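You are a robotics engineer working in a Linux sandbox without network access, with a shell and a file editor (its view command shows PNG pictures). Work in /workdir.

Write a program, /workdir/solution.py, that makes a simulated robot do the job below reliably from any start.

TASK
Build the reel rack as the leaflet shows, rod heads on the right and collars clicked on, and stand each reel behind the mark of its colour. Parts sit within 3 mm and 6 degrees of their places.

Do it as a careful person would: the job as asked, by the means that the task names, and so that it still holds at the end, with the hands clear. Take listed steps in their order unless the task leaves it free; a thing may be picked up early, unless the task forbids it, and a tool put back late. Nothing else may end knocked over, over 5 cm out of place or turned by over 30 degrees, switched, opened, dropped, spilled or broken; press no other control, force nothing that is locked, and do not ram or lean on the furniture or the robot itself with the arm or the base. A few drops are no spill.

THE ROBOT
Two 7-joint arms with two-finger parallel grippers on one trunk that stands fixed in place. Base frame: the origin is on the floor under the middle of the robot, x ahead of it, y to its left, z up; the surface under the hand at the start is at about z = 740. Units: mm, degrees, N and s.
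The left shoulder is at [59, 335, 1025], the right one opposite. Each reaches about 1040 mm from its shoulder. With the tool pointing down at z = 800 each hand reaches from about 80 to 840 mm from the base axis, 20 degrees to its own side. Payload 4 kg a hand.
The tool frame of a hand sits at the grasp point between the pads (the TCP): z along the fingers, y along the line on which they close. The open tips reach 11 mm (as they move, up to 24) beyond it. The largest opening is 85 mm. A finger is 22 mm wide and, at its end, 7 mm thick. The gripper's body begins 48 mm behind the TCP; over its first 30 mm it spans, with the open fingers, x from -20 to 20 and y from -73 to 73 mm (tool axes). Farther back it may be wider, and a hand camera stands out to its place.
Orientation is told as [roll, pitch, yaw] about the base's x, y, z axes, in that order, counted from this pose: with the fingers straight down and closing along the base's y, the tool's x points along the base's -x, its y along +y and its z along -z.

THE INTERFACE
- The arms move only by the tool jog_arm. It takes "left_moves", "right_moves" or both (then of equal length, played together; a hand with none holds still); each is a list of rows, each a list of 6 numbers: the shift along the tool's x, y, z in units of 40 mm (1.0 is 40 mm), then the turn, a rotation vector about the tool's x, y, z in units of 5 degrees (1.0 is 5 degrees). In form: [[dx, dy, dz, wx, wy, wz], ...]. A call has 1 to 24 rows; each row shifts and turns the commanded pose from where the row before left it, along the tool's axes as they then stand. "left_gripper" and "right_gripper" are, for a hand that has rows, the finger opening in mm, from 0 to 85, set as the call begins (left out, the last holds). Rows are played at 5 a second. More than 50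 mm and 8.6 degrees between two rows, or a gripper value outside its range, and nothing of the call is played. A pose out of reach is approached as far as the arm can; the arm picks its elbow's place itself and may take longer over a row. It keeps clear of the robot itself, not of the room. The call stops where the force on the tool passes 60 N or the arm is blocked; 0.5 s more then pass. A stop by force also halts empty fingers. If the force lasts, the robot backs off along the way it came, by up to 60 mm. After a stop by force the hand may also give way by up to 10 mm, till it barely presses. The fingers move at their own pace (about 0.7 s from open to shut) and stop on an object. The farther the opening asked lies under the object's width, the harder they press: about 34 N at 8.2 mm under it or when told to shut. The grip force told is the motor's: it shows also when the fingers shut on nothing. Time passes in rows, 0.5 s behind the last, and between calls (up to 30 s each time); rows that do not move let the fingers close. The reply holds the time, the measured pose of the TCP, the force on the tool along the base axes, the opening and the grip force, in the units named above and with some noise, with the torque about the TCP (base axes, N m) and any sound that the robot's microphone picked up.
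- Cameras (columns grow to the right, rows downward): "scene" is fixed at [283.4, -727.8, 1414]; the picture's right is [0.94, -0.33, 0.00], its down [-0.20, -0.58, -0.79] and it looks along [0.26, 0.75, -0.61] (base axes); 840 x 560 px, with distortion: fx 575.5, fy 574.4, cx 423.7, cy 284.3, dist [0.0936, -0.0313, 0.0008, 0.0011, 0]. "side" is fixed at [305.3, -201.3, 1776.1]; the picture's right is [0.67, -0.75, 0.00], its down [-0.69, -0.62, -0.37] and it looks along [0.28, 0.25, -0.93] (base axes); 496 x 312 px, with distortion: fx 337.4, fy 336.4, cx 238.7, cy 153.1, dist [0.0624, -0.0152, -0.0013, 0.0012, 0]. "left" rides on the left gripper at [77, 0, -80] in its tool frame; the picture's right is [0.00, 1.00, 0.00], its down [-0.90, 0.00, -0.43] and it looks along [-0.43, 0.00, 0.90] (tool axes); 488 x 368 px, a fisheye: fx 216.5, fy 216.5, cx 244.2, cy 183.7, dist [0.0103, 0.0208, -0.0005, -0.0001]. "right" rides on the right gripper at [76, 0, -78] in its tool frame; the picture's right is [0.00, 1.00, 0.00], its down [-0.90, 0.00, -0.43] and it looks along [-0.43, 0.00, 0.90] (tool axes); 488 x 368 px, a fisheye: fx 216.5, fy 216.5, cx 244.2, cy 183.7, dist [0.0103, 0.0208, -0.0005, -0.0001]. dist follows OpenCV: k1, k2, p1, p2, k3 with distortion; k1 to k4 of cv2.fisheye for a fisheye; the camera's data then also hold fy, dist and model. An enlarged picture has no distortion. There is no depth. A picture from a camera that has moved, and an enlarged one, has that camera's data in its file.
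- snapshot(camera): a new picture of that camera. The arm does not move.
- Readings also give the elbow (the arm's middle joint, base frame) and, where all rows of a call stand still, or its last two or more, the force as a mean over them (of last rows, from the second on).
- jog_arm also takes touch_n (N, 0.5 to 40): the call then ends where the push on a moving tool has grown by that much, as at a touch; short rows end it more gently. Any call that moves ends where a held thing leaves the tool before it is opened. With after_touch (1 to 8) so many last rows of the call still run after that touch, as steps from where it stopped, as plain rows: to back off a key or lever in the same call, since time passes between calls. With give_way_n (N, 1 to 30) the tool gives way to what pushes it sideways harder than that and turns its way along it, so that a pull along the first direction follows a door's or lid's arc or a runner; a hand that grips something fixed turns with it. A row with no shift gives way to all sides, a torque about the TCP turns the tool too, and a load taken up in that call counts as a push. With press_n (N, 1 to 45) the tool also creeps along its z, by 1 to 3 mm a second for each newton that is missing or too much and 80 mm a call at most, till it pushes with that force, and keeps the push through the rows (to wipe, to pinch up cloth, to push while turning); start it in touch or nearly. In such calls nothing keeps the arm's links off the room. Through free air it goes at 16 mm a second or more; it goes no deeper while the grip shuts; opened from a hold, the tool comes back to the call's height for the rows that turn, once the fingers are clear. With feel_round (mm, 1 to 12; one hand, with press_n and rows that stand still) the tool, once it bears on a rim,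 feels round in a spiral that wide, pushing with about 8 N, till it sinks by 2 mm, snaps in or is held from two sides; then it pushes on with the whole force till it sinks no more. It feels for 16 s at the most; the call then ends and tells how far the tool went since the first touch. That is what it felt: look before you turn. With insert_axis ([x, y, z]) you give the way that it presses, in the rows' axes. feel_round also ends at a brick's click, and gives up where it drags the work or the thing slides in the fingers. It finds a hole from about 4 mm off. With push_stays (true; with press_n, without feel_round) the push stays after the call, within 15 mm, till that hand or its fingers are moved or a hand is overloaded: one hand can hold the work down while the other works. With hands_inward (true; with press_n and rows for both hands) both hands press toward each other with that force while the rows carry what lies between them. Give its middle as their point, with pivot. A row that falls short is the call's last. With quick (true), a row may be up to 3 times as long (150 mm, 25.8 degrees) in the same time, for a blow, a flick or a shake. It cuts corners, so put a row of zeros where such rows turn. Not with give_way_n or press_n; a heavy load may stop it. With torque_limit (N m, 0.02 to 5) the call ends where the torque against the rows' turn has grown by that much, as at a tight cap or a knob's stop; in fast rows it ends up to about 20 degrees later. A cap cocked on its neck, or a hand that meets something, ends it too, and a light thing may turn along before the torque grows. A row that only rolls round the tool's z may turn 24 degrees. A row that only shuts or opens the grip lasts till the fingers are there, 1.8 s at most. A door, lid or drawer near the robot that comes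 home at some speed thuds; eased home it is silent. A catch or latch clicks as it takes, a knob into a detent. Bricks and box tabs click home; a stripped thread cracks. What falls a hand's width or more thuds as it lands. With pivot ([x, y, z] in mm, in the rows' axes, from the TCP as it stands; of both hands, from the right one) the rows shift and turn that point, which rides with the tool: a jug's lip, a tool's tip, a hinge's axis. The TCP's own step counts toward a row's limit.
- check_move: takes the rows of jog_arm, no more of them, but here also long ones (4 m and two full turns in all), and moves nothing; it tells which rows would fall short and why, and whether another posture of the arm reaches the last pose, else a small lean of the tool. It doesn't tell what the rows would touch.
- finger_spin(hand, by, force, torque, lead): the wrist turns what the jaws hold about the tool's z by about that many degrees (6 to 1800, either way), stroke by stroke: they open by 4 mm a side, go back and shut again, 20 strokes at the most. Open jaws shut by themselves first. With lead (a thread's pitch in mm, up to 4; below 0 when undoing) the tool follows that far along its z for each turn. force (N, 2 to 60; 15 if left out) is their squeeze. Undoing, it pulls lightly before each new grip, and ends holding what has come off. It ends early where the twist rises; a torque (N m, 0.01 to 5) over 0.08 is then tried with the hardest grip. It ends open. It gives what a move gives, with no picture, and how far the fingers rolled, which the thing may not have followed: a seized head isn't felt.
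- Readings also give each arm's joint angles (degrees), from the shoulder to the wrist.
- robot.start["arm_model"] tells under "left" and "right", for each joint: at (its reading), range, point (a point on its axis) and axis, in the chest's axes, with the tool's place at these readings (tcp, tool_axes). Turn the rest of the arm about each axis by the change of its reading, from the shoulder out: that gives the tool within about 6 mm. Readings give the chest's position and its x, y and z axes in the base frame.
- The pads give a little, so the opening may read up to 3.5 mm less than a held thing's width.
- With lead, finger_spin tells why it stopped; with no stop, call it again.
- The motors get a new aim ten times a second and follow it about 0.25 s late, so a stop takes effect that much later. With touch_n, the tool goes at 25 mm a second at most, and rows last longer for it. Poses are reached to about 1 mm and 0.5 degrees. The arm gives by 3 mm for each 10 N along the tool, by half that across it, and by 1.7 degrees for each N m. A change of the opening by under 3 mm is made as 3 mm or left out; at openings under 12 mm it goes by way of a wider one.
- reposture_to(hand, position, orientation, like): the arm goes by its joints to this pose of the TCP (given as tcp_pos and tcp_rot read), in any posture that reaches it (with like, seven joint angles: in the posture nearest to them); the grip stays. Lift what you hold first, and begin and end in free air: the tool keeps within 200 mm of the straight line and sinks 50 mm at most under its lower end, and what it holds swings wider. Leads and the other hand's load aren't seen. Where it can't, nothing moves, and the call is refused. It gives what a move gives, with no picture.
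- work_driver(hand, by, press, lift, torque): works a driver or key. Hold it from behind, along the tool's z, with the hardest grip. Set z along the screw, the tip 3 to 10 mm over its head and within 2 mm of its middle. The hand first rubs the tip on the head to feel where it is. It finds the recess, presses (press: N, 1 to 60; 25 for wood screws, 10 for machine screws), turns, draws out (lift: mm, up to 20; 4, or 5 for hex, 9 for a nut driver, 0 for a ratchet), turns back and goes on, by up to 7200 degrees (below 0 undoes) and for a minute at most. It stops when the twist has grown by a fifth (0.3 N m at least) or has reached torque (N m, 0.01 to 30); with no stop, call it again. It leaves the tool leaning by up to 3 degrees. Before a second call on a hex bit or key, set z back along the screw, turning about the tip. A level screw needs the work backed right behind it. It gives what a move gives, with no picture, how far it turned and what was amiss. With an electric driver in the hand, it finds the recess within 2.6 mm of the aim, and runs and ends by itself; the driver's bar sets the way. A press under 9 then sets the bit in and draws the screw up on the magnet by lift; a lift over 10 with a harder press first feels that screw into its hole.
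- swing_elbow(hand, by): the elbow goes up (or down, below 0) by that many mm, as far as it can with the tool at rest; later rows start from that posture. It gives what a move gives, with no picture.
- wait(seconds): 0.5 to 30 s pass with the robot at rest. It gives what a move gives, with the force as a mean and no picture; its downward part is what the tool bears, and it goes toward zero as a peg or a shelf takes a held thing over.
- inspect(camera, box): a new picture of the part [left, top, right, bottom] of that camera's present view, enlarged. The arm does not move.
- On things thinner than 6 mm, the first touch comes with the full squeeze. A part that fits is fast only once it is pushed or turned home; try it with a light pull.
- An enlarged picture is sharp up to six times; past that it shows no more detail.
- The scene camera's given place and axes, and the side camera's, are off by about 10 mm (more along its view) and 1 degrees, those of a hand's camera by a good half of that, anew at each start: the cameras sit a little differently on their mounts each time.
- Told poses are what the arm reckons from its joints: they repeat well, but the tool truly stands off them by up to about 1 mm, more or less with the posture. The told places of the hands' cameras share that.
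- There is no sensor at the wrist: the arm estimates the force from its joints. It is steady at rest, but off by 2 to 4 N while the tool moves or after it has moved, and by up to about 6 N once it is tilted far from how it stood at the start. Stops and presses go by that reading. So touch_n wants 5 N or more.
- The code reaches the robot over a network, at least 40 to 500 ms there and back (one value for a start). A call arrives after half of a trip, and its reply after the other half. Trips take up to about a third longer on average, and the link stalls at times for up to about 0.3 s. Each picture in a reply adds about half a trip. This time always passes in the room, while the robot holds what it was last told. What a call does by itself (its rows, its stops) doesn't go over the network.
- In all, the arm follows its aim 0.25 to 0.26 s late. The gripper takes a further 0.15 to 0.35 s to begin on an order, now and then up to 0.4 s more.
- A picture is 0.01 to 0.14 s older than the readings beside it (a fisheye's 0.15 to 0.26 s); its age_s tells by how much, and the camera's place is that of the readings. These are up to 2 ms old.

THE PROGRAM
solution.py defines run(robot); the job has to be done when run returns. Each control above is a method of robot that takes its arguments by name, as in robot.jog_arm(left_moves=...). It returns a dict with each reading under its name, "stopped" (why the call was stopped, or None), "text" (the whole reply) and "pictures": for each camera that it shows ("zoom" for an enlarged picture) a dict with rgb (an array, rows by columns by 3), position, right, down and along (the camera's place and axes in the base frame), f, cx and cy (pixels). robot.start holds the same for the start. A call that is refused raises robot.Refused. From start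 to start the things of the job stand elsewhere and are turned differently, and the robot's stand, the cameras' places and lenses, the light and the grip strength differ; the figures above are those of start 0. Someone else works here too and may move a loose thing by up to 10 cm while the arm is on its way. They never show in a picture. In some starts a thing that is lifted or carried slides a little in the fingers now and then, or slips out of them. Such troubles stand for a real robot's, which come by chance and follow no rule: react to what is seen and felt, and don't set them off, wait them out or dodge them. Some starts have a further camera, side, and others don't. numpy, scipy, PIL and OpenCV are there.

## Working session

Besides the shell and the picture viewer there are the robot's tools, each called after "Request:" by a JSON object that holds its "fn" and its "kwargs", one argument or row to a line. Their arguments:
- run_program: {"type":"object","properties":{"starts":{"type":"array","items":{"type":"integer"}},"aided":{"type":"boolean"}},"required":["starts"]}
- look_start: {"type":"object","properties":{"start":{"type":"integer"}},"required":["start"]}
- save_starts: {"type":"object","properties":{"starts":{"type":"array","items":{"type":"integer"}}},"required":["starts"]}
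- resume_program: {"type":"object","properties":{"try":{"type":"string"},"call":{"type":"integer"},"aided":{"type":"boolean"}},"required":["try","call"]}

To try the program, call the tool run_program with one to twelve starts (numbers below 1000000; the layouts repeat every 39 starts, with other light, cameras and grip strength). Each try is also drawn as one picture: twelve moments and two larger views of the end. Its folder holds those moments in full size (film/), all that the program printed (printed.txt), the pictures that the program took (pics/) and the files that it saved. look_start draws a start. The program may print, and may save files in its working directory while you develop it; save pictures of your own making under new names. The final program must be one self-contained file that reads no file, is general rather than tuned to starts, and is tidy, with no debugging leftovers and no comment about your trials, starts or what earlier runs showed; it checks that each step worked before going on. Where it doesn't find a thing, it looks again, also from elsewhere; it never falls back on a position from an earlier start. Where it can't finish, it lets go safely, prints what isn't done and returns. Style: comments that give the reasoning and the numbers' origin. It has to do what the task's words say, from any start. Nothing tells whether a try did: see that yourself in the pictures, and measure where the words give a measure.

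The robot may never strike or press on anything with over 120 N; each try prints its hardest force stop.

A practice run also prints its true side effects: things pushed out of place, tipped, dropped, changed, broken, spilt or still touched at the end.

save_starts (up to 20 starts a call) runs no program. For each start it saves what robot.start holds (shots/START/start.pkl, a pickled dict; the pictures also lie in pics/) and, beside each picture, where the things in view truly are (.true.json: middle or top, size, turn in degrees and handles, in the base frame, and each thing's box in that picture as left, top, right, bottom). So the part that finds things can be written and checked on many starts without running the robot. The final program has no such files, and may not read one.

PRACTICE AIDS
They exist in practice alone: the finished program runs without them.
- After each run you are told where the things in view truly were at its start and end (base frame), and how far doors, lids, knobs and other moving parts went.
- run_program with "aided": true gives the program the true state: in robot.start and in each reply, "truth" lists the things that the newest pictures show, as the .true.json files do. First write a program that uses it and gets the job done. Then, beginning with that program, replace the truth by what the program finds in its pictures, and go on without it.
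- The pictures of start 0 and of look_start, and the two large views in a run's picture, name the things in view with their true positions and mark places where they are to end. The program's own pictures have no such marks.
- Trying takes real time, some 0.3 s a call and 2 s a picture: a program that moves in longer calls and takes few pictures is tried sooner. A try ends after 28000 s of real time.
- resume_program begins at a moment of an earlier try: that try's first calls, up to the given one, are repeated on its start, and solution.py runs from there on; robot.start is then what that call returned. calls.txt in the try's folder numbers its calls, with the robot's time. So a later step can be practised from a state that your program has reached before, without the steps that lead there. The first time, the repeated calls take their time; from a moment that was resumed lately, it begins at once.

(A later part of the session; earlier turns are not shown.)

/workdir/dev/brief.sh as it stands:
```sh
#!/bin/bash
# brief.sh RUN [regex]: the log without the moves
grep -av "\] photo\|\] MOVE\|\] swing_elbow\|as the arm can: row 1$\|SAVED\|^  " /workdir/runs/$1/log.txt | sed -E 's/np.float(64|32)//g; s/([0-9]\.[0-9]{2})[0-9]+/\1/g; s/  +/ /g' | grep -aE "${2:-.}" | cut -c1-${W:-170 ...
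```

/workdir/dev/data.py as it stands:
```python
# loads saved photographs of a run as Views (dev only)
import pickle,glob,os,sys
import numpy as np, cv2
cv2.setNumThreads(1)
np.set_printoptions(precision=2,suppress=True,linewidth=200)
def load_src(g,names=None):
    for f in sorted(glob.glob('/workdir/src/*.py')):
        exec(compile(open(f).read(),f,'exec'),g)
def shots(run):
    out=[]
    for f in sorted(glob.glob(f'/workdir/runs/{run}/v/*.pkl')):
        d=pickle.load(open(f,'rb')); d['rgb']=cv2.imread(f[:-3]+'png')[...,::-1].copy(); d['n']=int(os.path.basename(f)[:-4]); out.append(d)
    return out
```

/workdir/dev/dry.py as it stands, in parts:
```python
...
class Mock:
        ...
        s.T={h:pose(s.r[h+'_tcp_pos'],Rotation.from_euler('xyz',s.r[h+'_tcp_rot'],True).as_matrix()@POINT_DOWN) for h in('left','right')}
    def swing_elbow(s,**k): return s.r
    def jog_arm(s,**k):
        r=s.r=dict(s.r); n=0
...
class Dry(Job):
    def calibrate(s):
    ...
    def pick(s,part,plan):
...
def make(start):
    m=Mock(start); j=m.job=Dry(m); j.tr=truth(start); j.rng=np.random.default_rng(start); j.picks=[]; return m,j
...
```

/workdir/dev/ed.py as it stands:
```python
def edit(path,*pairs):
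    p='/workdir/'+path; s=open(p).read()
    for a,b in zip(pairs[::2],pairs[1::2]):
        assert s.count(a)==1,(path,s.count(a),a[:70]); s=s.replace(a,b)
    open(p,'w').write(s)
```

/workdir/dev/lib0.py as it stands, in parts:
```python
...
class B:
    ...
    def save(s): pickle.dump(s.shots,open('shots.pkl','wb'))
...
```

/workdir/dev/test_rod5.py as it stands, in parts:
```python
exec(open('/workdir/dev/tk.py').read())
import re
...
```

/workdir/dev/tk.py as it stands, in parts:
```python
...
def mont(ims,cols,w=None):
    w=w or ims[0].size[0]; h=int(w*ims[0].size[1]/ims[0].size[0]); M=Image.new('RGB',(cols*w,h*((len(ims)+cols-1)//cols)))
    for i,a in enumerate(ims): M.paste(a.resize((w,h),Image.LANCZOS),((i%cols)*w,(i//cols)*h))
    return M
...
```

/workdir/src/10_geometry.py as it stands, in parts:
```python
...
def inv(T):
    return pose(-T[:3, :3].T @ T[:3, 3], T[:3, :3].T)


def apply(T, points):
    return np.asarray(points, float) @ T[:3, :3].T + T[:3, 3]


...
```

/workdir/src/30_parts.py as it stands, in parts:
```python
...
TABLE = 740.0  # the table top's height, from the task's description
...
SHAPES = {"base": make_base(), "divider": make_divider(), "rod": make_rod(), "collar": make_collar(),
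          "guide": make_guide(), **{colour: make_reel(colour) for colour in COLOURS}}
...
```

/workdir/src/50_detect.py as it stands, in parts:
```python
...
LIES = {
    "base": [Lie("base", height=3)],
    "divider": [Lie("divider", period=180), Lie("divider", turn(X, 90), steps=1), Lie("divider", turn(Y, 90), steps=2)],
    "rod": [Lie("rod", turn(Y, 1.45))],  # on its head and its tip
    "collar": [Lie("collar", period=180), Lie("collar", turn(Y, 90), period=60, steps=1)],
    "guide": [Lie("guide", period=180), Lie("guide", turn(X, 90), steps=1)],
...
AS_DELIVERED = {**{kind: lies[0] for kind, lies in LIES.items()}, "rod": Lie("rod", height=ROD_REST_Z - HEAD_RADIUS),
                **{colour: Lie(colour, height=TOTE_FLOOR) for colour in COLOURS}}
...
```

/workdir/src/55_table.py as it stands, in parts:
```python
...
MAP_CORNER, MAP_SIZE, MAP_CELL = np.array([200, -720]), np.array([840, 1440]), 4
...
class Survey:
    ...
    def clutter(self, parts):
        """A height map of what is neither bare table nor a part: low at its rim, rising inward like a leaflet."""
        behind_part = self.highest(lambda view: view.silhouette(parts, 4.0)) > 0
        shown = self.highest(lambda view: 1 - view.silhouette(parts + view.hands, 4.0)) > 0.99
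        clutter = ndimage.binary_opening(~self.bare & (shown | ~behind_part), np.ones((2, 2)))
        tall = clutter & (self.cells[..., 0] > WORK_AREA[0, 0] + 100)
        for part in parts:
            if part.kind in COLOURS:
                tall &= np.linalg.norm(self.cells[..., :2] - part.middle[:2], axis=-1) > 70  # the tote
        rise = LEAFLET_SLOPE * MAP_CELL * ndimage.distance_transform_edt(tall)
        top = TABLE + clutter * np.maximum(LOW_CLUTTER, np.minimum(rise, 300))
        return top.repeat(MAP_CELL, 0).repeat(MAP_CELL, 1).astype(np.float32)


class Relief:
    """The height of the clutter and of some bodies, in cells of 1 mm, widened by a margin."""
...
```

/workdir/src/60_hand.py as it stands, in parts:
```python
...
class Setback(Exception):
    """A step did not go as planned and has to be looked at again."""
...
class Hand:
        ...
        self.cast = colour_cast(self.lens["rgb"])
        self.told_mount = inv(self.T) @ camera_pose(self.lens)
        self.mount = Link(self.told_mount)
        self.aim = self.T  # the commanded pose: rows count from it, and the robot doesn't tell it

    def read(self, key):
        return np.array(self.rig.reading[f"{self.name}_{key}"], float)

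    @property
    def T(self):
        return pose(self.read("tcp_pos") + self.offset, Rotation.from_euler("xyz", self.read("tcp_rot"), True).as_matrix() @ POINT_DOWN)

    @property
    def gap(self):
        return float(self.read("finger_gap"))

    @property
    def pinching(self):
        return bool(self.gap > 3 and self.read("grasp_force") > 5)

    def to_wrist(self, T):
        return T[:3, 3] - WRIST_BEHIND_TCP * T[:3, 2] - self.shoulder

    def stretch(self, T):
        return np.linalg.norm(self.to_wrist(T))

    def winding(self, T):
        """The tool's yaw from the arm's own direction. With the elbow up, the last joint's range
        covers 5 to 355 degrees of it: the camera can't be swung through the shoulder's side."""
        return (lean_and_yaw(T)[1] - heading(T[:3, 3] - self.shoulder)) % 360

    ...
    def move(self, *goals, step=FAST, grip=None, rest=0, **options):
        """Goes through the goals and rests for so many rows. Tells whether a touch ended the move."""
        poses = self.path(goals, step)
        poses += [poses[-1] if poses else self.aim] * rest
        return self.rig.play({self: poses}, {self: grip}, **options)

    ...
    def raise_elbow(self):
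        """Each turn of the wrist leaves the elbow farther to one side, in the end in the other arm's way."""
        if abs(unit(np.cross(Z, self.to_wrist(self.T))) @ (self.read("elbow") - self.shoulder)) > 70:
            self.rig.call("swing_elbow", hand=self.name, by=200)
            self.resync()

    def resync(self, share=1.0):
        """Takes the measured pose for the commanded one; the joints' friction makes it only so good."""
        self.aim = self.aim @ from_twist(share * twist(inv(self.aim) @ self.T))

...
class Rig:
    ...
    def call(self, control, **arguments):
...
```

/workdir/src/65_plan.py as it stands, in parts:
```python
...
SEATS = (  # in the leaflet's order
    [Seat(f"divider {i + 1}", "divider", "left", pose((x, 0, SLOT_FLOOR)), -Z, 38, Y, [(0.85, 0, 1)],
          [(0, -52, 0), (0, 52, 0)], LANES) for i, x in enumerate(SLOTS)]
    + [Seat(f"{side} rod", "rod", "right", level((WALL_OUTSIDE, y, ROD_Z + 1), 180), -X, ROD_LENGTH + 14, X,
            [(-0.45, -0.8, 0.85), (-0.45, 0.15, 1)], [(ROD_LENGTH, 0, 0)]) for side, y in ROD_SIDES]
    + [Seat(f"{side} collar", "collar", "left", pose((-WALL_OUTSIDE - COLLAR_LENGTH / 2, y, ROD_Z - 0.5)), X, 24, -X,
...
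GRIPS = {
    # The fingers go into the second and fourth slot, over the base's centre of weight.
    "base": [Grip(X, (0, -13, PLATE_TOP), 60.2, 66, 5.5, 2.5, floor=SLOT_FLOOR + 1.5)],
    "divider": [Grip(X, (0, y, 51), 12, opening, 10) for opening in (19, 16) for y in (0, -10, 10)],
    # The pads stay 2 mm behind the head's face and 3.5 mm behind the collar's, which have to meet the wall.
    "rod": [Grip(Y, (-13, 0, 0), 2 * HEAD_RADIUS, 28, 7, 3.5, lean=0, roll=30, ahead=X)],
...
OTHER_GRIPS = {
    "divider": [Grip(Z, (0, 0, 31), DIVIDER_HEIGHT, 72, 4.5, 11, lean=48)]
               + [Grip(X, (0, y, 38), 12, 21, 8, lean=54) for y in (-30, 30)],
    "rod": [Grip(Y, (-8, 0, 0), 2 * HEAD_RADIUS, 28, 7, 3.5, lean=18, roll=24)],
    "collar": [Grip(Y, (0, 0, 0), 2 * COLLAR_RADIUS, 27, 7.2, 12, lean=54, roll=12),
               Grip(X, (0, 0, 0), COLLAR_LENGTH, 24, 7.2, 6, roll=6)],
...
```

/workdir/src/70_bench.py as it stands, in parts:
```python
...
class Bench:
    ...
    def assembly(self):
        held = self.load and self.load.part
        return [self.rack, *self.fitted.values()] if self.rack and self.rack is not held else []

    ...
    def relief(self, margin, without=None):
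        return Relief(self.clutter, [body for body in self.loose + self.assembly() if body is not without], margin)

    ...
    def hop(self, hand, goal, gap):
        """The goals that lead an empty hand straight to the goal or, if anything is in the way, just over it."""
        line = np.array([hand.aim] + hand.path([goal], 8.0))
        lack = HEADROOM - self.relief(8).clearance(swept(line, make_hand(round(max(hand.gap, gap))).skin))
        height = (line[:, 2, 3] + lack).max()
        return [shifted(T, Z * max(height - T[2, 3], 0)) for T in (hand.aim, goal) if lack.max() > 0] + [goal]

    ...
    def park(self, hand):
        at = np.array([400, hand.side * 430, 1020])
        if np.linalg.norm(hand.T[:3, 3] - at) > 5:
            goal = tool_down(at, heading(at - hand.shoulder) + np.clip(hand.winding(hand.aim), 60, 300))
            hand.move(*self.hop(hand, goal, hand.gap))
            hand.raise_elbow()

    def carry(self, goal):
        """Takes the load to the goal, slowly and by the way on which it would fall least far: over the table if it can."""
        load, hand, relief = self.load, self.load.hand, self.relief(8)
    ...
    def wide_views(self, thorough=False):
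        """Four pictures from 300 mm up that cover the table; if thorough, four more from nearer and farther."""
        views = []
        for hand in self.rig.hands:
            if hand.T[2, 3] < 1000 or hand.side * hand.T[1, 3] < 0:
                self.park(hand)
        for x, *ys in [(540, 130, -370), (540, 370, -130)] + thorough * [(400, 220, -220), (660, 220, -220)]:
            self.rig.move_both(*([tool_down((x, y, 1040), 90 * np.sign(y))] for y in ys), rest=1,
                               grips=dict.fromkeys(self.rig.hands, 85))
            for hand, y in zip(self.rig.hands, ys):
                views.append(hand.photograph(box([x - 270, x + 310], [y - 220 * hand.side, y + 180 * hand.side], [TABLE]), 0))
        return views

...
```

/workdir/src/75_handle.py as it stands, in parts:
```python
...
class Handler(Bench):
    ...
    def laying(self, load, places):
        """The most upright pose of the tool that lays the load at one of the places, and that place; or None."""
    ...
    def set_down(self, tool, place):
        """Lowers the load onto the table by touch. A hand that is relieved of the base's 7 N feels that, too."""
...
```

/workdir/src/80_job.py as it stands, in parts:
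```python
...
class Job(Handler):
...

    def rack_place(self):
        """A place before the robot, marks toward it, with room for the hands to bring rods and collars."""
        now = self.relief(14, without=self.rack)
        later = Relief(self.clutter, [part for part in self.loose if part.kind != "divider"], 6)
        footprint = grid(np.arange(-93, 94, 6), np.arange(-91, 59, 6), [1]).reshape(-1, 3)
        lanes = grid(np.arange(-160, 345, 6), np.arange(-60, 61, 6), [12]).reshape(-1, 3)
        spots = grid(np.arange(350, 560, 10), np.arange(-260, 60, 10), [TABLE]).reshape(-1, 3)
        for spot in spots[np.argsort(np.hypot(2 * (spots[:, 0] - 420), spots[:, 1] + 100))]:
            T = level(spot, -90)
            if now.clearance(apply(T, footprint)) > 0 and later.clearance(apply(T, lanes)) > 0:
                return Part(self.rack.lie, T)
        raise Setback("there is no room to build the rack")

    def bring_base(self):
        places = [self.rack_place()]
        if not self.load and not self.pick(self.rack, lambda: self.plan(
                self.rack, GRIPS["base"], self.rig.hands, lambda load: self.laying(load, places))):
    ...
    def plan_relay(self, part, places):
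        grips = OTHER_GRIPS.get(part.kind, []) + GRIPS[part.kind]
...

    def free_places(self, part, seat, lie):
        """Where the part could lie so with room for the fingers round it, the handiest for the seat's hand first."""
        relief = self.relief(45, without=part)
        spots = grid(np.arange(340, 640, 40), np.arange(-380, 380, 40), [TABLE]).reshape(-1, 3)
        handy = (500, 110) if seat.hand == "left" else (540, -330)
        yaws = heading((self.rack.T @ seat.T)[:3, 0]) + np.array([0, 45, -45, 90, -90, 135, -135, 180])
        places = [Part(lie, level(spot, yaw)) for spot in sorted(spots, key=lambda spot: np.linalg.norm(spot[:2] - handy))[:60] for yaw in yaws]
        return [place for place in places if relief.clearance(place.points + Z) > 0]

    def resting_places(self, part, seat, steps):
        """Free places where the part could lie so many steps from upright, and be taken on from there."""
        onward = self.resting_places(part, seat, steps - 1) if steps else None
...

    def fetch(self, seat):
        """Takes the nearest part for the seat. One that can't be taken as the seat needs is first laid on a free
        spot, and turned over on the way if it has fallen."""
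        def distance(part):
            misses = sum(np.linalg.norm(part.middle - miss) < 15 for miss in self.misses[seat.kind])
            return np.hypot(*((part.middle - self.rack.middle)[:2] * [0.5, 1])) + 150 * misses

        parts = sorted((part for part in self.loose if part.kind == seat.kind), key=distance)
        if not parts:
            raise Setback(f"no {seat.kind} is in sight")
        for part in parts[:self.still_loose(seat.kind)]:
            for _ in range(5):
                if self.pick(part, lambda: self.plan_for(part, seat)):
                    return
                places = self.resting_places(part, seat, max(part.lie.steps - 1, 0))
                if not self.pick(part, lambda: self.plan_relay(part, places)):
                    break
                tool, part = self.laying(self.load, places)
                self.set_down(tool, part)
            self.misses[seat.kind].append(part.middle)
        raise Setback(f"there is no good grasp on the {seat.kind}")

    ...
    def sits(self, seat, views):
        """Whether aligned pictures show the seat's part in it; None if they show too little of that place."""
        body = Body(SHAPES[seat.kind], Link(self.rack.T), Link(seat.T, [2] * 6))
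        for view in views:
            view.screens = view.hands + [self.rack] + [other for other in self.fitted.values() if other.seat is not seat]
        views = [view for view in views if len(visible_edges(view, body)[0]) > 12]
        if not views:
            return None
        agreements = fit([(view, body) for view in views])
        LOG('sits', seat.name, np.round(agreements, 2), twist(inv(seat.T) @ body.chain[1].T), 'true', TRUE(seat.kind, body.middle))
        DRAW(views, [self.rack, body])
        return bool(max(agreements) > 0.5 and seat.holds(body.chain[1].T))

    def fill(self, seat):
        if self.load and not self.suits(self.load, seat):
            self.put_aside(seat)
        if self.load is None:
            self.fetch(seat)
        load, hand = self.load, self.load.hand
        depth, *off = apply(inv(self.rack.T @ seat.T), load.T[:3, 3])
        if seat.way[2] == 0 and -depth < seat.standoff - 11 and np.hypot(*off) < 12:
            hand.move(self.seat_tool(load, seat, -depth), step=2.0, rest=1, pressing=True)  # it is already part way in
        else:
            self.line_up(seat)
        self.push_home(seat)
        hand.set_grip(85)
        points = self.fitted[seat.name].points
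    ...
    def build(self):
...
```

```bash
cd /workdir && grep -av "\] photo" runs/018_start23/log.txt | head -42 | cut -c1-330
```

```text
[0 0s] ===== finding the parts cpu 1 rss 97
[1 3s] MOVE wide_views/move_both moves=13 gripper=85.0 moves=13 gripper=85.0 l [540.2, 130.2, 1040.0] [-0.1, 0.0, 90.1] F[2.0, 1.0, -0.7] g85.2/0 q[172, -38, 123, 69, 32, 88, 46] r [539.4, -370.4, 1039.8] [0.0, 0.0, -90.0] F[-0.2, -0.5, 1.1] g85.2/0 q[-12, 25, -10, 76, 4, 79, 91] 
[4 6s] MOVE wide_views/move_both moves=7 gripper=85.0 moves=7 gripper=85.0 l [540.3, 370.4, 1040.5] [-0.1, 0.0, 90.0] F[0.1, -0.3, 0.5] g85.2/0 q[138, -34, 118, 78, 30, 85, 72] r [539.5, -129.6, 1039.9] [0.0, 0.0, -89.9] F[-1.0, -0.6, 1.0] g85.2/0 q[15, 30, -14, 68, 7, 83, 62] 
[7 9s] MOVE calibrate/park moves=4 l [399.7, 429.7, 1020.3] [0.0, 0.1, 101.9] F[0.3, 0.9, 1.1] g85.2/0 q[104, -16, 109, 104, 16, 71, 78] 
[8 10s] swing_elbow park/raise_elbow hand=left by=200 l [400.1, 430.3, 1021.1] [0.2, 0.1, 101.8] F[-0.8, 0.7, -1.1] g85.2/0 q[111, -13, 120, 104, 12, 70, 84] 
[8 10s] TEXT left hand out of reach, approached as far as the arm can: row 1
[9 12s] MOVE build/calibrate moves=6 r [524.1, -36.8, 914.7] [-0.2, 0.1, -52.6] F[0.3, -0.7, 0.6] g85.2/0 q[20, 41, -22, 75, 15, 67, 84] 
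[11 16s] MOVE build/calibrate moves=13 r [461.9, -29.7, 915.5] [-0.2, 0.0, -142.4] F[0.6, -0.2, 0.3] g85.2/0 q[36, 33, 0, 86, 0, 61, 1] 
[13 20s] MOVE build/calibrate moves=13 r [469.8, 35.1, 915.2] [-0.1, -0.1, 127.5] F[-0.8, -0.9, 1.1] g85.2/0 q[54, 39, 23, 76, -16, 67, -82] 
[15 24s] MOVE calibrate/park moves=11 r [400.8, -429.3, 1019.8] [-0.1, 0.0, 69.8] F[0.4, -2.0, 1.2] g85.2/0 q[27, 10, 51, 104, -8, 70, -83] 
[16 27s] MOVE build/calibrate moves=11 l [521.6, 46.0, 916.1] [-0.1, 0.1, 54.1] F[0.6, 1.5, 0.3] g85.2/0 q[175, -64, 95, 79, 63, 90, 53] 
[16 27s] TEXT left hand out of reach, approached as far as the arm can: row 10 (row 10: joint 1 at its end (1 is at the shoulder); short by 12.0 mm and 1.0 degrees)
[18 30s] MOVE build/calibrate moves=13 l [496.9, 38.7, 916.3] [-0.2, 0.3, 91.3] F[1.1, 1.6, 0.1] g85.2/0 q[175, -66, 89, 83, 66, 93, 9] 
[18 30s] TEXT left hand out of reach, approached as far as the arm can: row 6 (row 6: joint 1 at its end (1 is at the shoulder); short by 6.0 mm and 7.0 degrees)
[18 30s] SETBACK finding the parts the left hand fell 38 mm and 51 degrees short
[19 31s] swing_elbow withdraw/raise_elbow hand=left by=200 l [497.0, 38.6, 916.0] [-0.2, 0.3, 91.2] F[1.1, 0.8, -0.7] g85.2/0 q[175, -62, 95, 83, 62, 89, 12] 
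[19 31s] TEXT left hand out of reach, approached as far as the arm can: row 1
[19 31s] ===== finding the parts cpu 5 rss 238
[20 33s] MOVE wide_views/park moves=10 l [399.2, 430.1, 1019.3] [0.2, 0.1, 141.8] F[0.4, -0.4, -1.5] g85.2/0 q[106, -50, 72, 104, 46, 94, -1] 
[21 36s] swing_elbow park/raise_elbow hand=left by=200 l [399.4, 429.6, 1019.1] [0.1, -0.1, 142.1] F[0.5, 0.1, 0.3] g85.2/0 q[112, -12, 122, 104, 11, 70, 44] 
[21 36s] TEXT left hand out of reach, approached as far as the arm can: row 1
[22 42s] MOVE wide_views/move_both moves=24 gripper=85.0 moves=24 gripper=85.0 l [540.0, 130.2, 1040.4] [0.0, 0.1, 90.1] F[-0.4, -0.3, 0.4] g85.2/0 q[171, -40, 119, 69, 34, 89, 44] r [524.5, -378.0, 1037.1] [0.0, 0.1, -112.5] F[-0.5, -0.1, 0.7] g85.2/0 q[4, 22, 15, 80, -6, 78, 79] 
[23 44s] MOVE wide_views/move_both moves=4 gripper=85.0 moves=4 gripper=85.0 l [540.0, 130.2, 1040.5] [0.0, 0.1, 90.1] F[-0.4, -0.3, 0.5] g85.2/0 q[171, -40, 119, 69, 34, 89, 44] r [539.5, -371.6, 1039.4] [0.1, 0.0, -90.1] F[-0.9, -1.5, 1.1] g85.2/0 q[1, 24, 10, 77, -4, 79, 98] 
[26 46s] MOVE wide_views/move_both moves=7 gripper=85.0 moves=7 gripper=85.0 l [539.7, 370.4, 1040.5] [-0.2, 0.1, 90.0] F[-0.6, 1.1, 0.4] g85.2/0 q[137, -36, 113, 78, 33, 86, 69] r [540.3, -130.5, 1039.7] [0.1, 0.0, -90.2] F[-1.0, 0.3, -1.5] g85.2/0 q[25, 30, 5, 68, -2, 82, 69] 
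[29 48s] MOVE wide_views/move_both moves=6 gripper=85.0 moves=6 gripper=85.0 l [399.3, 220.1, 1039.8] [-0.2, 0.0, 90.0] F[1.2, 0.6, -0.2] g85.2/0 q[135, -18, 103, 101, 18, 75, 53] r [400.1, -220.9, 1039.9] [0.2, 0.1, -90.2] F[0.6, -0.3, 0.4] g85.2/0 q[24, 8, 7, 100, -1, 73, 73] 
[32 50s] MOVE wide_views/move_both moves=7 gripper=85.0 moves=7 gripper=85.0 l [659.9, 220.4, 1040.1] [-0.2, 0.0, 90.0] F[-0.6, 0.9, 1.5] g85.2/0 q[172, -52, 123, 42, 42, 100, 63] r [660.4, -220.6, 1038.7] [-0.1, 0.0, -90.1] F[0.2, -0.6, 1.1] g85.2/0 q[13, 45, 9, 41, -6, 95, 82] 
[35 58s] MOVE calibrate/park moves=8 l [400.9, 430.0, 1020.7] [0.0, 0.1, 116.9] F[-0.5, 0.0, -0.9] g85.2/0 q[104, -17, 109, 104, 17, 71, 62] 
[36 59s] swing_elbow park/raise_elbow hand=left by=200 l [401.8, 429.7, 1021.3] [0.0, 0.1, 116.8] F[-0.9, 0.6, 0.0] g85.2/0 q[108, -14, 116, 104, 14, 71, 67] 
[36 59s] TEXT left hand out of reach, approached as far as the arm can: row 1
[37 61s] MOVE build/calibrate moves=7 r [524.2, -37.5, 914.7] [-0.3, -0.1, -52.5] F[-0.5, -2.0, 1.9] g85.2/0 q[32, 39, 0, 75, 0, 66, 95] 
[39 65s] MOVE build/calibrate moves=13 r [461.8, -30.5, 914.5] [-0.3, 0.2, -142.8] F[0.0, -0.2, 1.3] g85.2/0 q[50, 33, 22, 88, -14, 62, 12] 
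[41 69s] MOVE build/calibrate moves=13 r [470.1, 33.3, 914.6] [-0.2, 0.1, 127.5] F[-0.4, -0.5, 1.0] g85.2/0 q[64, 43, 43, 77, -30, 71, -72] 
[43 73s] MOVE calibrate/park moves=11 r [399.9, -429.1, 1020.6] [0.1, 0.2, 69.9] F[0.2, -1.0, -1.0] g85.2/0 q[42, 16, 74, 104, -16, 72, -74] 
[44 74s] swing_elbow park/raise_elbow hand=right by=200 r [400.0, -429.1, 1020.7] [0.1, 0.2, 69.9] F[0.2, -1.7, -0.4] g85.2/0 q[39, 14, 68, 104, -13, 72, -77] 
[44 74s] TEXT right hand out of reach, approached as far as the arm can: row 1
[45 78s] MOVE build/calibrate moves=11 l [521.5, 47.9, 916.6] [0.3, -0.2, 55.1] F[-0.2, 0.3, 0.6] g85.2/0 q[175, -64, 94, 79, 64, 92, 51] 
[45 78s] TEXT left hand out of reach, approached as far as the arm can: row 10 (row 10: joint 1 at its end (1 is at the shoulder); short by 13.0 mm and 2.0 degrees)
[45 78s] SETBACK finding the parts the left hand fell 15 mm and 2 degrees short
[46 79s] swing_elbow withdraw/raise_elbow hand=left by=200 l [521.6, 48.0, 916.8] [0.2, -0.2, 55.1] F[-0.8, -0.1, -0.1] g85.2/0 q[175, -63, 96, 79, 62, 90, 52] 
[46 79s] TEXT left hand out of reach, approached as far as the arm can: row 1
[47 80s] swing_elbow withdraw/raise_elbow hand=right by=200 r [400.0, -429.1, 1020.7] [0.1, 0.2, 69.9] F[0.2, -0.8, 0.6] g85.2/0 q[28, 10, 52, 104, -8, 70, -83] 
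[47 80s] TEXT right hand out of reach, approached as far as the arm can: row 1
```

```bash
cd /workdir && W=700 dev/brief.sh 018_start18 | head -12; W=220 dev/brief.sh 018_start18 | sed -n '/===== divider 4/,/===== back rod/p' | cut -c1-220 | head -50
```

```text
[0 0s] ===== finding the parts cpu 1 rss 97
[20 39s] offset left [ 0.5 -0.22 -0. ] [1. 1. 1. 1. 1. 1.]
[20 39s] offset right [-0.43 0.31 -0. ] [1. 1. 1. 1. 1. 1.]
[20 39s] survey [('green', 0, 754.0, 142.0, 793.0, 0.87), ('red', 0, 745.0, 192.0, 793.0, 0.96), ('blue', 0, 727.0, 292.0, 793.0, 0.85), ('yellow', 0, 736.0, 242.0, 793.0, 0.94), ('rod', 0, 703.0, -289.0, 758.0, 0.83), ('rod', 0, 752.0, -282.0, 758.0, 0.81), ('divider', 0, 568.0, 214.0, 771.0, 1.0), ('divider', 0, 477.0, 42.0, 771.0, 1.0), ('divider', 0, 543.0, 111.0, 771.0, 0.99), ('divider', 0, 446.0, 165.0, 771.0, 0.99), ('divider', 0, 561.0, 323.0, 771.0, 0.98), ('guide', 0, 656.0, -1.0, 750.0, 0.96), ('collar', 0, 629.0, 444.0, 749.0, 0.98), ('collar', 0, 698.0, -122.0, 749.0, 0.95), ('collar', 0, 627.0, 554.0, 749.0, 0.95), ('collar', 0, 623.0, 499.0, 749.0, 0.91), ('collar', 0, 626.0,
[20 39s] ===== placing the base cpu 22 rss 339
[23 65s] find_again base merit 1.00 [ 485.49 -137.08 764.5 ] yaw -44.5 true ([486.0, -137.0, 763.0], -45.0, 0)
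[23 65s] grasp right [ 0. 0. -0.] width 60.2
[26 69s] second look base 1.00
[28 74s] carry base via [ 495. -185.] length 150 fall [47. 18. 18. 18.]
[35 87s] find_again base merit 1.00 [ 404.11 -230.42 764.5 ] yaw -89.8 true ([405.0, -230.0, 763.0], -90.0, 0)
[35 87s] ===== divider 1 cpu 23 rss 339
[37 92s] find_again divider merit 1.00 [477.42 41.9 771. ] yaw 79.8 true ([478.0, 42.0, 771.0], -101.0, 0)
[113 222s] ===== divider 4 cpu 26 rss 339
[115 226s] find_again divider merit 0.95 [568.54 213.99 771. ] yaw 87.3 true ([569.0, 214.0, 771.0], -93.0, 0)
[115 226s] grasp left [ 0. 0. -0.] width 12
[118 230s] second look divider 1.00
[121 236s] carry divider via [585. 137.95] length 522 fall [ 32. 32. 32. 61. 61. 32. 32. 71. 103. 103. 104. 88.]
[126 248s] measure divider 4 [1. 0.91] [0.91 0.92] slide [ 0.31 0.16 -0.36 -0.26 0.56 0.23] rack [-0.15 0.06 0.32 -0.05 -0.02 -0.04]
[126 248s] SETBACK divider 4 the divider 4 can't go in as it is held
[129 252s] ===== divider 4 cpu 28 rss 339
[129 252s] carry divider via [585. 93.28] length 449 fall [ 87. 104. 104. 104. 72. 32. 32. 32. 51. 35.]
[137 271s] find_again divider merit 1.00 [580.89 139.61 771. ] yaw -89.3 true ([581.0, 140.0, 771.0], -90.0, 0)
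[137 271s] grasp left [ 0. 0. -0.] width 12
[140 275s] second look divider 1.00
[142 279s] carry divider via [540. 46.96] length 438 fall [ 32. 45. 61. 45. 32. 55. 103. 103. 103. 104.]
[147 290s] measure divider 4 [1. 0.89] [0.96 0.94] slide [-0.22 -0.13 -0.3 0.25 0.42 0.06] rack [-0.88 1.23 0.15 -0.05 -0.01 -0. ]
[152 298s] short 0.2 side [ 0.21 -0.18 -0.23 -0.14 0.07 -0.13]
[153 302s] pushed 0.2
[159 308s] align [1. 0.87] [ 0.11 -0.22 0.2 -0.04 -0.03 0.02]
[159 308s] sits divider 4 [0.98 0.84] [ 0.4 0.3 -1.15 0.11 0.01 0.27] true ([421.0, -267.0, 781.0], -90.0, 0)
[159 308s] ===== divider 5 cpu 30 rss 339
[161 314s] find_again divider merit 0.93 [561.65 322.17 771. ] yaw 101.3 true ([562.0, 322.0, 771.0], -79.0, 0)
[161 314s] grasp left [ 0. 18. -0.] width 12
[164 318s] second look divider 1.00
[167 325s] carry divider via [ 585. -213.88] length 727 fall [ 32. 32. 32. 32. 32. 32. 32. 32. 32. 32. 32. 40. 88. 104. 104. 88.]
[173 340s] measure divider 5 [1. 0.82] [0.93 0.93] slide [ 0.81 -0.29 0.56 -0.31 0.33 0.03] rack [-0.01 0.05 0.07 -0.01 0.01 -0.06]
[178 348s] short 0.0 side [-0.45 -0.01 -0.16 -0.17 0.24 0.18]
[179 351s] pushed 0.0
[185 358s] align [1. 0.85] [-0.03 -0. -0.1 -0.02 -0.02 0.06]
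[185 358s] sits divider 5 [0.72 0.76] [ 0.92 -0.19 -2.13 0.2 -0.7 0.05] true ([421.0, -304.0, 781.0], -90.0, 0)
[185 358s] ===== back rod cpu 31 rss 339
```

```bash
cd /workdir && python3 - <<'E'
import pickle,numpy as np
for s in range(26):
    st=pickle.load(open(f'shots/{s}/start.pkl','rb'))
    print(s,np.round(st['left_joint angles']).astype(int).tolist(),np.round(st['right_joint angles']).astype(int).tolist(),np.round(st['left_tcp_pos']).tolist(),np.round(st['right_tcp_pos']).tolist())
print(st['arm_model']['left']['range'], st['arm_model']['left']['axis'])
E
python3 - <<'E'
import re,glob,numpy as np
for f in sorted(glob.glob('/workdir/runs/01[678]*/log.txt')):
    t=open(f,errors='ignore').read(); out=f.split('/')[-2]
    for h in 'lr':
        Q=np.array([eval(m) for m in re.findall(r' %s \[[^q]*?q(\[.*?\])'%h,t)])
        out+='  %s min %s max %s'%(h,Q.min(0).tolist(),Q.max(0).tolist())
    print(out.replace(', ',' '))
E
```

```text
0 [-8, 19, -24, 86, 8, 76, 162] [-10, 20, -50, 82, 16, 84, 140] [481.0, 254.0, 1041.0] [433.0, -154.0, 1082.0]
1 [-8, 33, -49, 77, 24, 80, 140] [-14, 17, -49, 87, 13, 82, 145] [517.0, 168.0, 1020.0] [423.0, -181.0, 1075.0]
2 [-29, 27, -60, 86, 24, 81, 148] [11, 21, -27, 80, 9, 82, 142] [479.0, 256.0, 1044.0] [446.0, -111.0, 1066.0]
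3 [2, 11, -24, 86, 5, 83, 154] [8, 36, -33, 73, 20, 76, 140] [418.0, 190.0, 1091.0] [533.0, -102.0, 985.0]
4 [22, 26, 49, 78, -20, 84, -154] [39, 17, -5, 81, 2, 82, 136] [525.0, 393.0, 1057.0] [374.0, -35.0, 1078.0]
5 [-38, 25, 7, 85, -3, 70, -134] [-26, 32, -64, 85, 28, 81, 142] [408.0, 651.0, 989.0] [489.0, -236.0, 1032.0]
6 [-12, 23, -33, 92, 13, 70, 157] [-30, 22, -72, 87, 21, 86, 138] [484.0, 248.0, 996.0] [415.0, -198.0, 1088.0]
7 [12, 23, 42, 76, -15, 86, -152] [43, 21, -2, 90, 1, 70, 135] [504.0, 448.0, 1082.0] [375.0, -20.0, 1001.0]
8 [-7, 23, -31, 84, 12, 76, 155] [-16, 32, -51, 88, 25, 72, 142] [497.0, 222.0, 1029.0] [502.0, -209.0, 984.0]
9 [-36, 41, -78, 84, 40, 86, 139] [-13, 33, -51, 83, 26, 77, 141] [507.0, 289.0, 1022.0] [510.0, -190.0, 1002.0]
10 [-36, 30, -68, 91, 29, 78, 144] [18, 23, -21, 77, 8, 82, 141] [470.0, 274.0, 1020.0] [452.0, -85.0, 1061.0]
11 [-46, 25, -73, 86, 24, 87, 153] [14, 36, -25, 68, 14, 79, 142] [448.0, 308.0, 1087.0] [538.0, -81.0, 998.0]
12 [-30, 25, -59, 85, 21, 82, 151] [-4, 32, -41, 78, 21, 78, 143] [473.0, 267.0, 1058.0] [519.0, -162.0, 1012.0]
13 [-9, 30, -43, 83, 21, 75, 144] [-10, 31, -49, 76, 23, 84, 143] [510.0, 188.0, 1001.0] [513.0, -180.0, 1046.0]
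14 [-48, 40, -95, 88, 40, 94, 135] [16, 21, -23, 76, 8, 84, 142] [448.0, 308.0, 1072.0] [450.0, -98.0, 1076.0]
15 [9, 28, 40, 86, -18, 73, -147] [22, 23, -17, 72, 7, 86, 141] [512.0, 464.0, 992.0] [454.0, -70.0, 1080.0]
16 [-8, 21, -29, 84, 10, 78, 158] [5, 19, -33, 80, 10, 84, 143] [488.0, 238.0, 1045.0] [441.0, -130.0, 1081.0]
17 [-11, 24, -33, 90, 14, 70, 156] [-1, 32, -38, 76, 20, 79, 143] [487.0, 240.0, 996.0] [522.0, -150.0, 1016.0]
18 [-19, 25, -44, 91, 18, 72, 153] [-4, 31, -41, 77, 20, 79, 143] [483.0, 250.0, 1004.0] [519.0, -162.0, 1020.0]
19 [-2, 21, -43, 83, 14, 82, 140] [-26, 32, -67, 80, 30, 86, 141] [439.0, 137.0, 1066.0] [492.0, -232.0, 1058.0]
20 [-3, 13, -30, 90, 7, 79, 152] [-15, 31, -49, 86, 24, 74, 143] [419.0, 189.0, 1068.0] [503.0, -205.0, 992.0]
21 [-43, 26, -72, 87, 25, 85, 151] [4, 34, -35, 74, 19, 78, 141] [454.0, 299.0, 1074.0] [530.0, -122.0, 1001.0]
22 [-10, 24, -33, 91, 14, 69, 155] [7, 20, -30, 79, 10, 84, 143] [490.0, 236.0, 988.0] [442.0, -127.0, 1080.0]
23 [121, -40, 76, 92, 39, 97, 137] [8, 34, -32, 70, 17, 81, 142] [429.0, 335.0, 1085.0] [532.0, -110.0, 1021.0]
24 [3, 23, -38, 84, 14, 78, 138] [-24, 27, -54, 86, 22, 79, 148] [446.0, 116.0, 1040.0] [486.0, -244.0, 1033.0]
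25 [-45, 36, -80, 82, 35, 91, 147] [13, 21, -26, 77, 9, 84, 142] [485.0, 330.0, 1068.0] [448.0, -104.0, 1078.0]
[[-175.0, 175.0], [-126.0, 126.0], [-175.0, 175.0], [2.0, 145.0], [-175.0, 175.0], [-117.0, 117.0], [-175.0, 175.0]] [[0.0, 0.0, -1.0], [-0.7016, 0.7125, 0.0], [0.4174, 0.411, 0.8104], [0.4518, 0.6799, -0.5776], [0.8377, -0.5461, 0.0124], [0.5461, 0.8377, -0.0004], [0.0013, -0.0013, -1.0]]
016_start0  l min [-17 8 -58 30 -51 31 -148] max [87 71 54 122 41 92 158]  r min [-20 -7 -33 67 -31 25 -132] max [54 52 47 132 21 84 92]
016_start12  l min [-40 8 -56 32 -51 35 -150] max [90 72 61 111 49 90 138]  r min [-17 -7 -29 68 -27 23 -130] max [57 49 55 129 20 83 97]
016_start13  l min [-46 8 -53 30 -54 29 -148] max [85 73 67 118 37 96 159]  r min [-21 -8 -36 35 -35 23 -130] max [64 69 56 133 23 95 111]
016_start3  l min [-17 8 -62 31 -55 33 -144] max [90 69 67 115 48 95 145]  r min [-29 -5 -34 40 -30 24 -129] max [70 58 78 132 36 95 132]
016_start7  l min [-29 8 -61 30 -51 28 -136] max [89 73 63 123 43 95 164]  r min [-7 -7 -11 31 -37 24 -129] max [72 68 83 129 11 95 104]
016_start9  l min [-60 8 -78 30 -51 14 -145] max [78 72 63 120 56 98 162]  r min [-22 2 -37 38 -19 24 -118] max [85 67 56 128 60 96 139]
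017_start14  l min [-68 8 -67 33 -35 33 -150] max [87 69 55 114 40 90 136]  r min [-8 -6 -22 32 -28 25 -130] max [62 74 63 129 18 83 95]
017_start15  l min [-23 8 -65 33 -52 30 -142] max [109 70 68 117 45 95 166]  r min [-16 -10 -5 41 -23 17 -138] max [78 66 72 137 4 95 102]
017_start16  l min [-20 8 -55 30 -30 31 -144] max [95 67 58 120 49 90 130]  r min [-11 -6 -27 31 -27 23 -129] max [54 72 49 130 29 86 92]
017_start17  l min [-29 9 -61 29 -52 28 -141] max [94 69 56 124 55 92 140]  r min [-15 -6 -26 50 -31 26 -130] max [59 62 54 130 17 83 89]
017_start18  l min [-30 8 -49 36 -36 36 -130] max [68 64 53 110 25 95 160]  r min [-17 2 -26 40 -27 29 -123] max [64 67 65 116 16 95 99]
017_start19  l min [-28 9 -56 32 -34 30 -138] max [83 71 69 110 38 89 137]  r min [-29 -6 -44 36 -24 22 -130] max [48 69 30 130 43 86 132]
018_start18  l min [-32 7 -54 26 -50 14 -139] max [76 67 60 115 41 97 158]  r min [-46 -4 -51 39 -16 22 -107] max [47 69 61 128 45 96 111]
018_start20  l min [-21 8 -54 30 -32 33 -139] max [78 68 62 117 39 91 162]  r min [-44 -6 -47 31 -25 22 -130] max [48 74 48 132 49 84 139]
018_start21  l min [-48 9 -55 31 -32 12 -143] max [97 68 59 124 49 91 162]  r min [-14 -5 -24 36 -32 25 -128] max [55 70 55 131 16 83 97]
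018_start22  l min [-29 9 -48 31 -56 32 -139] max [88 70 61 110 42 90 145]  r min [-19 -4 -26 32 -26 25 -129] max [53 69 55 130 30 85 133]
018_start23  l min [102 -66 71 41 8 69 -1] max [176 -10 134 105 66 101 88]  r min [-12 7 -22 40 -30 61 -86] max [65 45 74 104 15 95 98]
018_start24  l min [-25 9 -54 29 -35 36 -139] max [78 66 62 110 39 91 138]  r min [-28 -8 -31 32 -32 23 -131] max [60 73 52 131 23 87 88]
018_start25  l min [-59 8 -60 29 -55 29 -142] max [84 72 63 108 41 90 147]  r min [-16 -6 -24 31 -19 23 -130] max [57 70 58 129 26 87 134]
```

```bash
cd /workdir/dev && cat > st.py <<'E'
# loads a saved job state offline
exec(open('/workdir/dev/tk.py').read())
def LOG(*a): print(*a)
def DRAW(*a): pass
def TRUE(*a): pass
def _named():
    g=globals(); t={('class',k):v for k,v in g.items() if isinstance(v,type) and v.__module__==Job.__module__}
    t.update({('shape',k):v for k,v in SHAPES.items()})
    t.update({('lie',k,i):l for k,v in LIES.items() for i,l in enumerate(v)})
    t.update({('deliv',k):v for k,v in AS_DELIVERED.items() if v not in LIES[k]})
    t.update({('grip',k,i):l for k,v in GRIPS.items() for i,l in enumerate(v)})
    t.update({('ogrip',k,i):l for k,v in OTHER_GRIPS.items() for i,l in enumerate(v)})
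    t.update({('seat',s.name):s for s in SEATS}); t[('robot',)]=None
    return t
def state(run,i=1):
    t=_named()
    class U(pickle.Unpickler):
        def persistent_load(self,k): return t[k]
    f=sorted(glob.glob(f'/workdir/runs/{run}/st/*'))[i]
    job=U(open(f,'rb')).load()['job']; job.clutter=job.clutter.repeat(MAP_CELL,0).repeat(MAP_CELL,1); return job
def mapimg(job):
    im=np.clip((job.clutter-TABLE)*4,0,255).astype('u1'); im=np.dstack([im]*3)
    R=Relief(np.zeros_like(job.clutter),job.loose+job.assembly(),0).top>0; im[R,1]=160
    return Image.fromarray(im[::-1,::-1])
E
cat > t1.py <<'E'
exec(open('/workdir/dev/st.py').read())
mont([mapimg(state(r)) for r in ('018_start18','018_start20','018_start24','018_start25','016_start9','017_start15')],2,640).save('/workdir/tmp/m.png')
E
python3 t1.py
```

```text
(no output)
```

View /workdir/tmp/m.png

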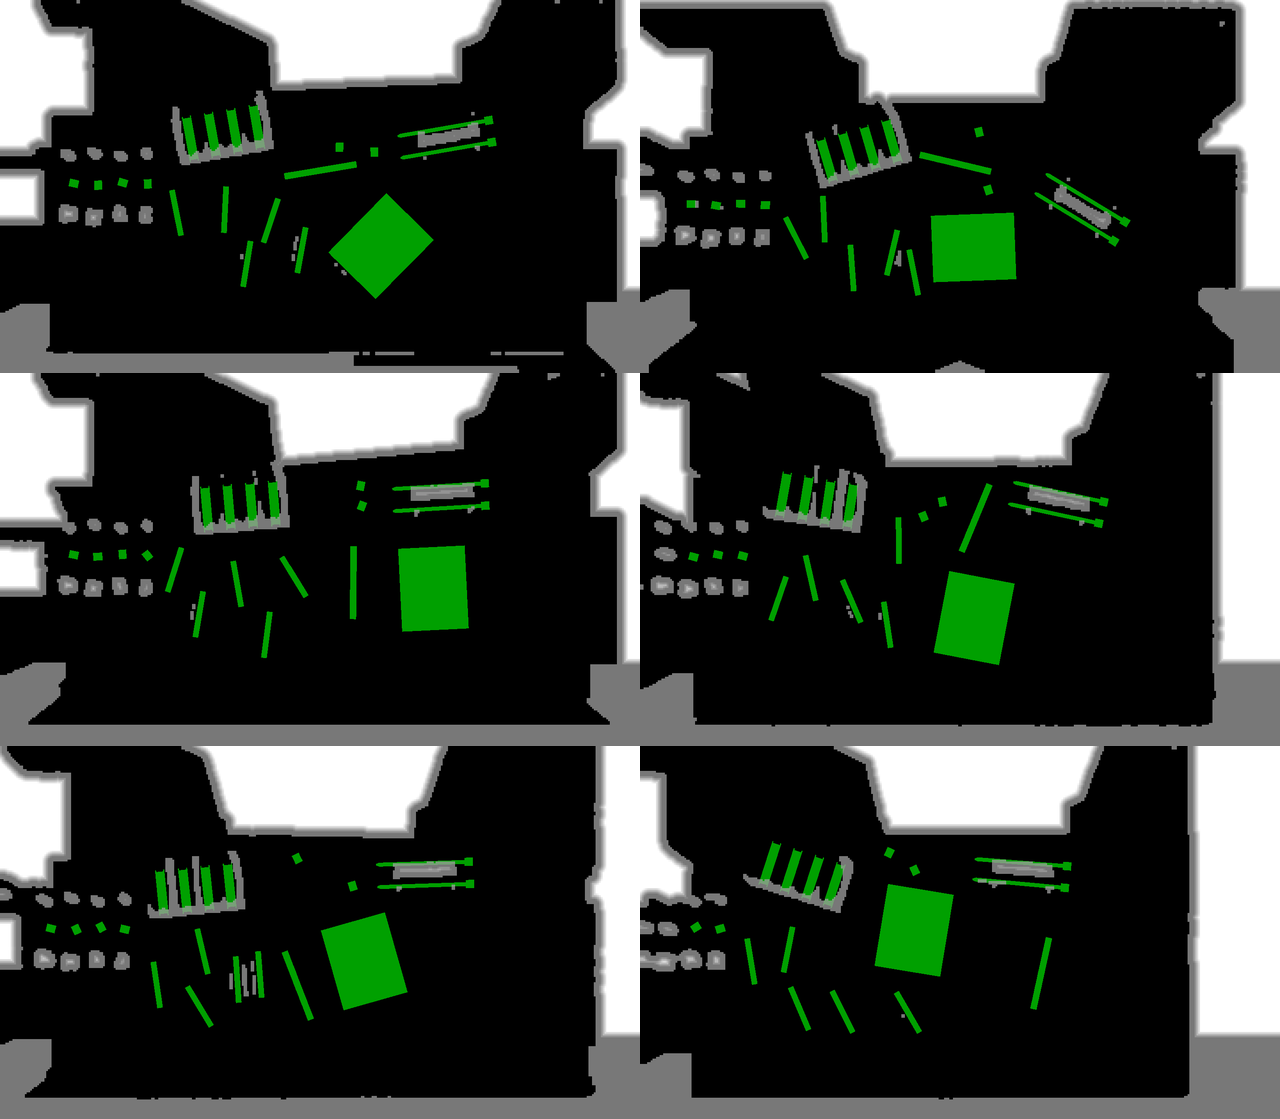

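```bash
cd /workdir && cat > dev/p1.py <<'E'
from ed import edit
edit('src/55_table.py','''        tall = clutter & (self''','''        shade = Relief(np.zeros(MAP_SIZE, np.float32), [part for part in parts if part.kind in ("base", "divider", "guide")], 25)
        clutter = ndimage.binary_propagation(clutter & (shade.top[::MAP_CELL, ::MAP_CELL] == 0), mask=clutter)  # no mere shadows
        tall = clutter & (self''')
edit('src/60_hand.py','''    def resync(self, share=1.0):''','''    @property
    def twisted(self):
        """Whether the shoulder, the upper arm or the wrist is turned half round. Then a joint soon meets its end."""
        angles = self.read("joint angles")
        return min(angles[1], angles[5]) < 0 or abs(angles[2]) > 110

    def untwist(self):
        """Takes the same pose with the elbow up and the joints near the middle of their ranges."""
        like = [0, 15, 0, 100, 0, 70, self.side * (180 - self.winding(self.T))]
        self.rig.call("reposture_to", hand=self.name, position=self.read("tcp_pos").tolist(),
                      orientation=self.read("tcp_rot").tolist(), like=like)
        self.resync()

    def resync(self, share=1.0):''')
edit('src/70_bench.py','''            hand.move(*self.hop(hand, goal, hand.gap))
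            hand.raise_elbow()
''','''            hand.move(*self.hop(hand, goal, hand.gap))
            hand.raise_elbow()
        if hand.twisted:
            hand.untwist()
''','''            if hand.T[2, 3] < 1000 or hand.side * hand.T[1, 3] < 0:''','''            if hand.T[2, 3] < 1000 or hand.side * hand.T[1, 3] < 0 or hand.twisted:''')
edit('src/80_job.py','''    def rack_place(self):
        """A place before the robot, marks toward it, with room for the hands to bring rods and collars."""
        now = self.relief(14, without=self.rack)
        later = Relief(self.clutter, [part for part in self.loose if part.kind != "divider"], 6)
''','''    def rack_place(self, without=None):
        """A place before the robot, marks toward it, with room for the hands to bring rods and collars; or None.
        Farther to the right than y = -180, the left hand doesn't reach the last bay."""
        parts = [part for part in self.loose if part is not without]
        now, later = Relief(self.clutter, parts, 14), Relief(self.clutter, [part for part in parts if part.kind != "divider"], 6)
''','''np.arange(-260, 60, 10)''','''np.arange(-180, 60, 10)''',
'''        raise Setback("there is no room to build the rack")

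    def bring_base(self):
        places = [self.rack_place()]
''','''        return None

    def clear_room(self):
        """Lays aside a part that is in the way of every place for the rack."""
        for part in self.loose:
            room = self.rack_place(without=part)
            if room:
                seat = next(seat for seat in SEATS if seat.kind == part.kind)
                places = [place for place in self.free_places(part, seat, LIES[part.kind][0])
                          if (apply(inv(room.T), place.points)[:, :2] * [-1, 1] > [200, 100]).any(1).all()]
                if self.relay(part, places):
                    return
        raise Setback("there is no room to build the rack")

    def bring_base(self):
        places = [self.rack_place()]
        if places == [None]:
            return self.clear_room()
''',
'''    def free_places(self, part, seat, lie):''','''    def relay(self, part, places):
        """Lays the part at one of the places and gives it as it lies there; None if there is no grasp for that."""
        if not self.pick(part, lambda: self.plan_relay(part, places)):
            return None
        tool, place = self.laying(self.load, places)
        self.set_down(tool, place)
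        return place

    def free_places(self, part, seat, lie):''',
'''                places = self.resting_places(part, seat, max(part.lie.steps - 1, 0))
                if not self.pick(part, lambda: self.plan_relay(part, places)):
                    break
                tool, part = self.laying(self.load, places)
                self.set_down(tool, part)
''','''                laid = self.relay(part, self.resting_places(part, seat, max(part.lie.steps - 1, 0)))
                if laid is None:
                    break
                part = laid
''')
edit('dev/dry.py','''    def swing_elbow(s,**k): return s.r''','''    def swing_elbow(s,**k): return s.r
    def reposture_to(s,**k): s.r=dict(s.r); s.r[k['hand']+'_joint angles']=k['like']; return s.r''')
E
cd dev && python3 p1.py && cat > t2.py <<'E'
import sys; sys.argv=sys.argv[:1]
exec(open('dry.py').read().split("if __name__")[0])
for start,at,yaw in ((15,(470,-120),0),(0,(440,-150),30)):
    m,j=make(start)
    for t in j.tr:
        if 'guide' in t['name']: t['centre']=[*at,750]; t['yaw']=yaw
        if 'base' in t['name']: t['centre']=[650,-60,763]; t['yaw']=-90
    j.tr=[t for t in j.tr if 'collar' not in t['name'] or t['centre'][0]>740]+[dict(name='collar',centre=[780,60+40*i,749]) for i in range(1)]
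    try: j.build()
    except RuntimeError: pass
    print(start,j.rack.T[:2,3],' '.join(j.picks),m.bad[:3])
E
python3 t2.py; python3 dry.py 18 23
```

```text
15 [ 420. -100.] gL0 bR0 dL0 dL0 dL0 dL0 dL0 rR5 rR17 cL13 cL0 cL11 gL0 gL0 rL0 bL5 yL5 []
placing the base: there is no room to build the rack
0 [666.5 -60. ]  []
18 cpu 8 sim 563 rack [ 420. -100.] bR0 dL0 dL0 dL0 dL0 dL0 rR0 rR5 cR0 cL0 cR5 cL0 gL0 gL5 rL5 bL0 yL0 []
23 cpu 8 sim 565 rack [ 420. -100.] bR0 dL0 dL0 dL0 dL0 dL0 rR0 rR5 cL11 cL0 cL0 gL0 gL0 rL0 bL0 yL0 []
```

```bash
cd /workdir/dev && cat > t2.py <<'E'
import sys; sys.argv=sys.argv[:1]
exec(open('dry.py').read().split("if __name__")[0])
for start,at,yaw in ((0,(440,-150),30),):
    m,j=make(start)
    for t in j.tr:
        if 'guide' in t['name']: t['centre']=[*at,750]; t['yaw']=yaw
        if 'base' in t['name']: t['centre']=[650,-60,763]; t['yaw']=-90
    j.calibrate()
    for p in j.loose: print(p.kind,p.middle,j.rack_place(p) and j.rack_place(p).middle)
E
python3 t2.py
```

```text
divider [560. 359. 771.] None
divider [401. 211. 771.] None
divider [396. 125. 771.] None
divider [535. 210. 771.] None
divider [546. 101. 771.] None
guide [ 440.  -150.   749.9] [ 393.5 -100.   764.5]
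blue [695. 312. 793.] None
yellow [700. 261. 793.] None
red [705. 211. 793.] None
green [710. 160. 793.] None
collar [703.    92.   748.66] None
collar [723.    31.   748.66] None
rod [ 538. -313.  758.] None
rod [ 583. -291.  758.] None
```

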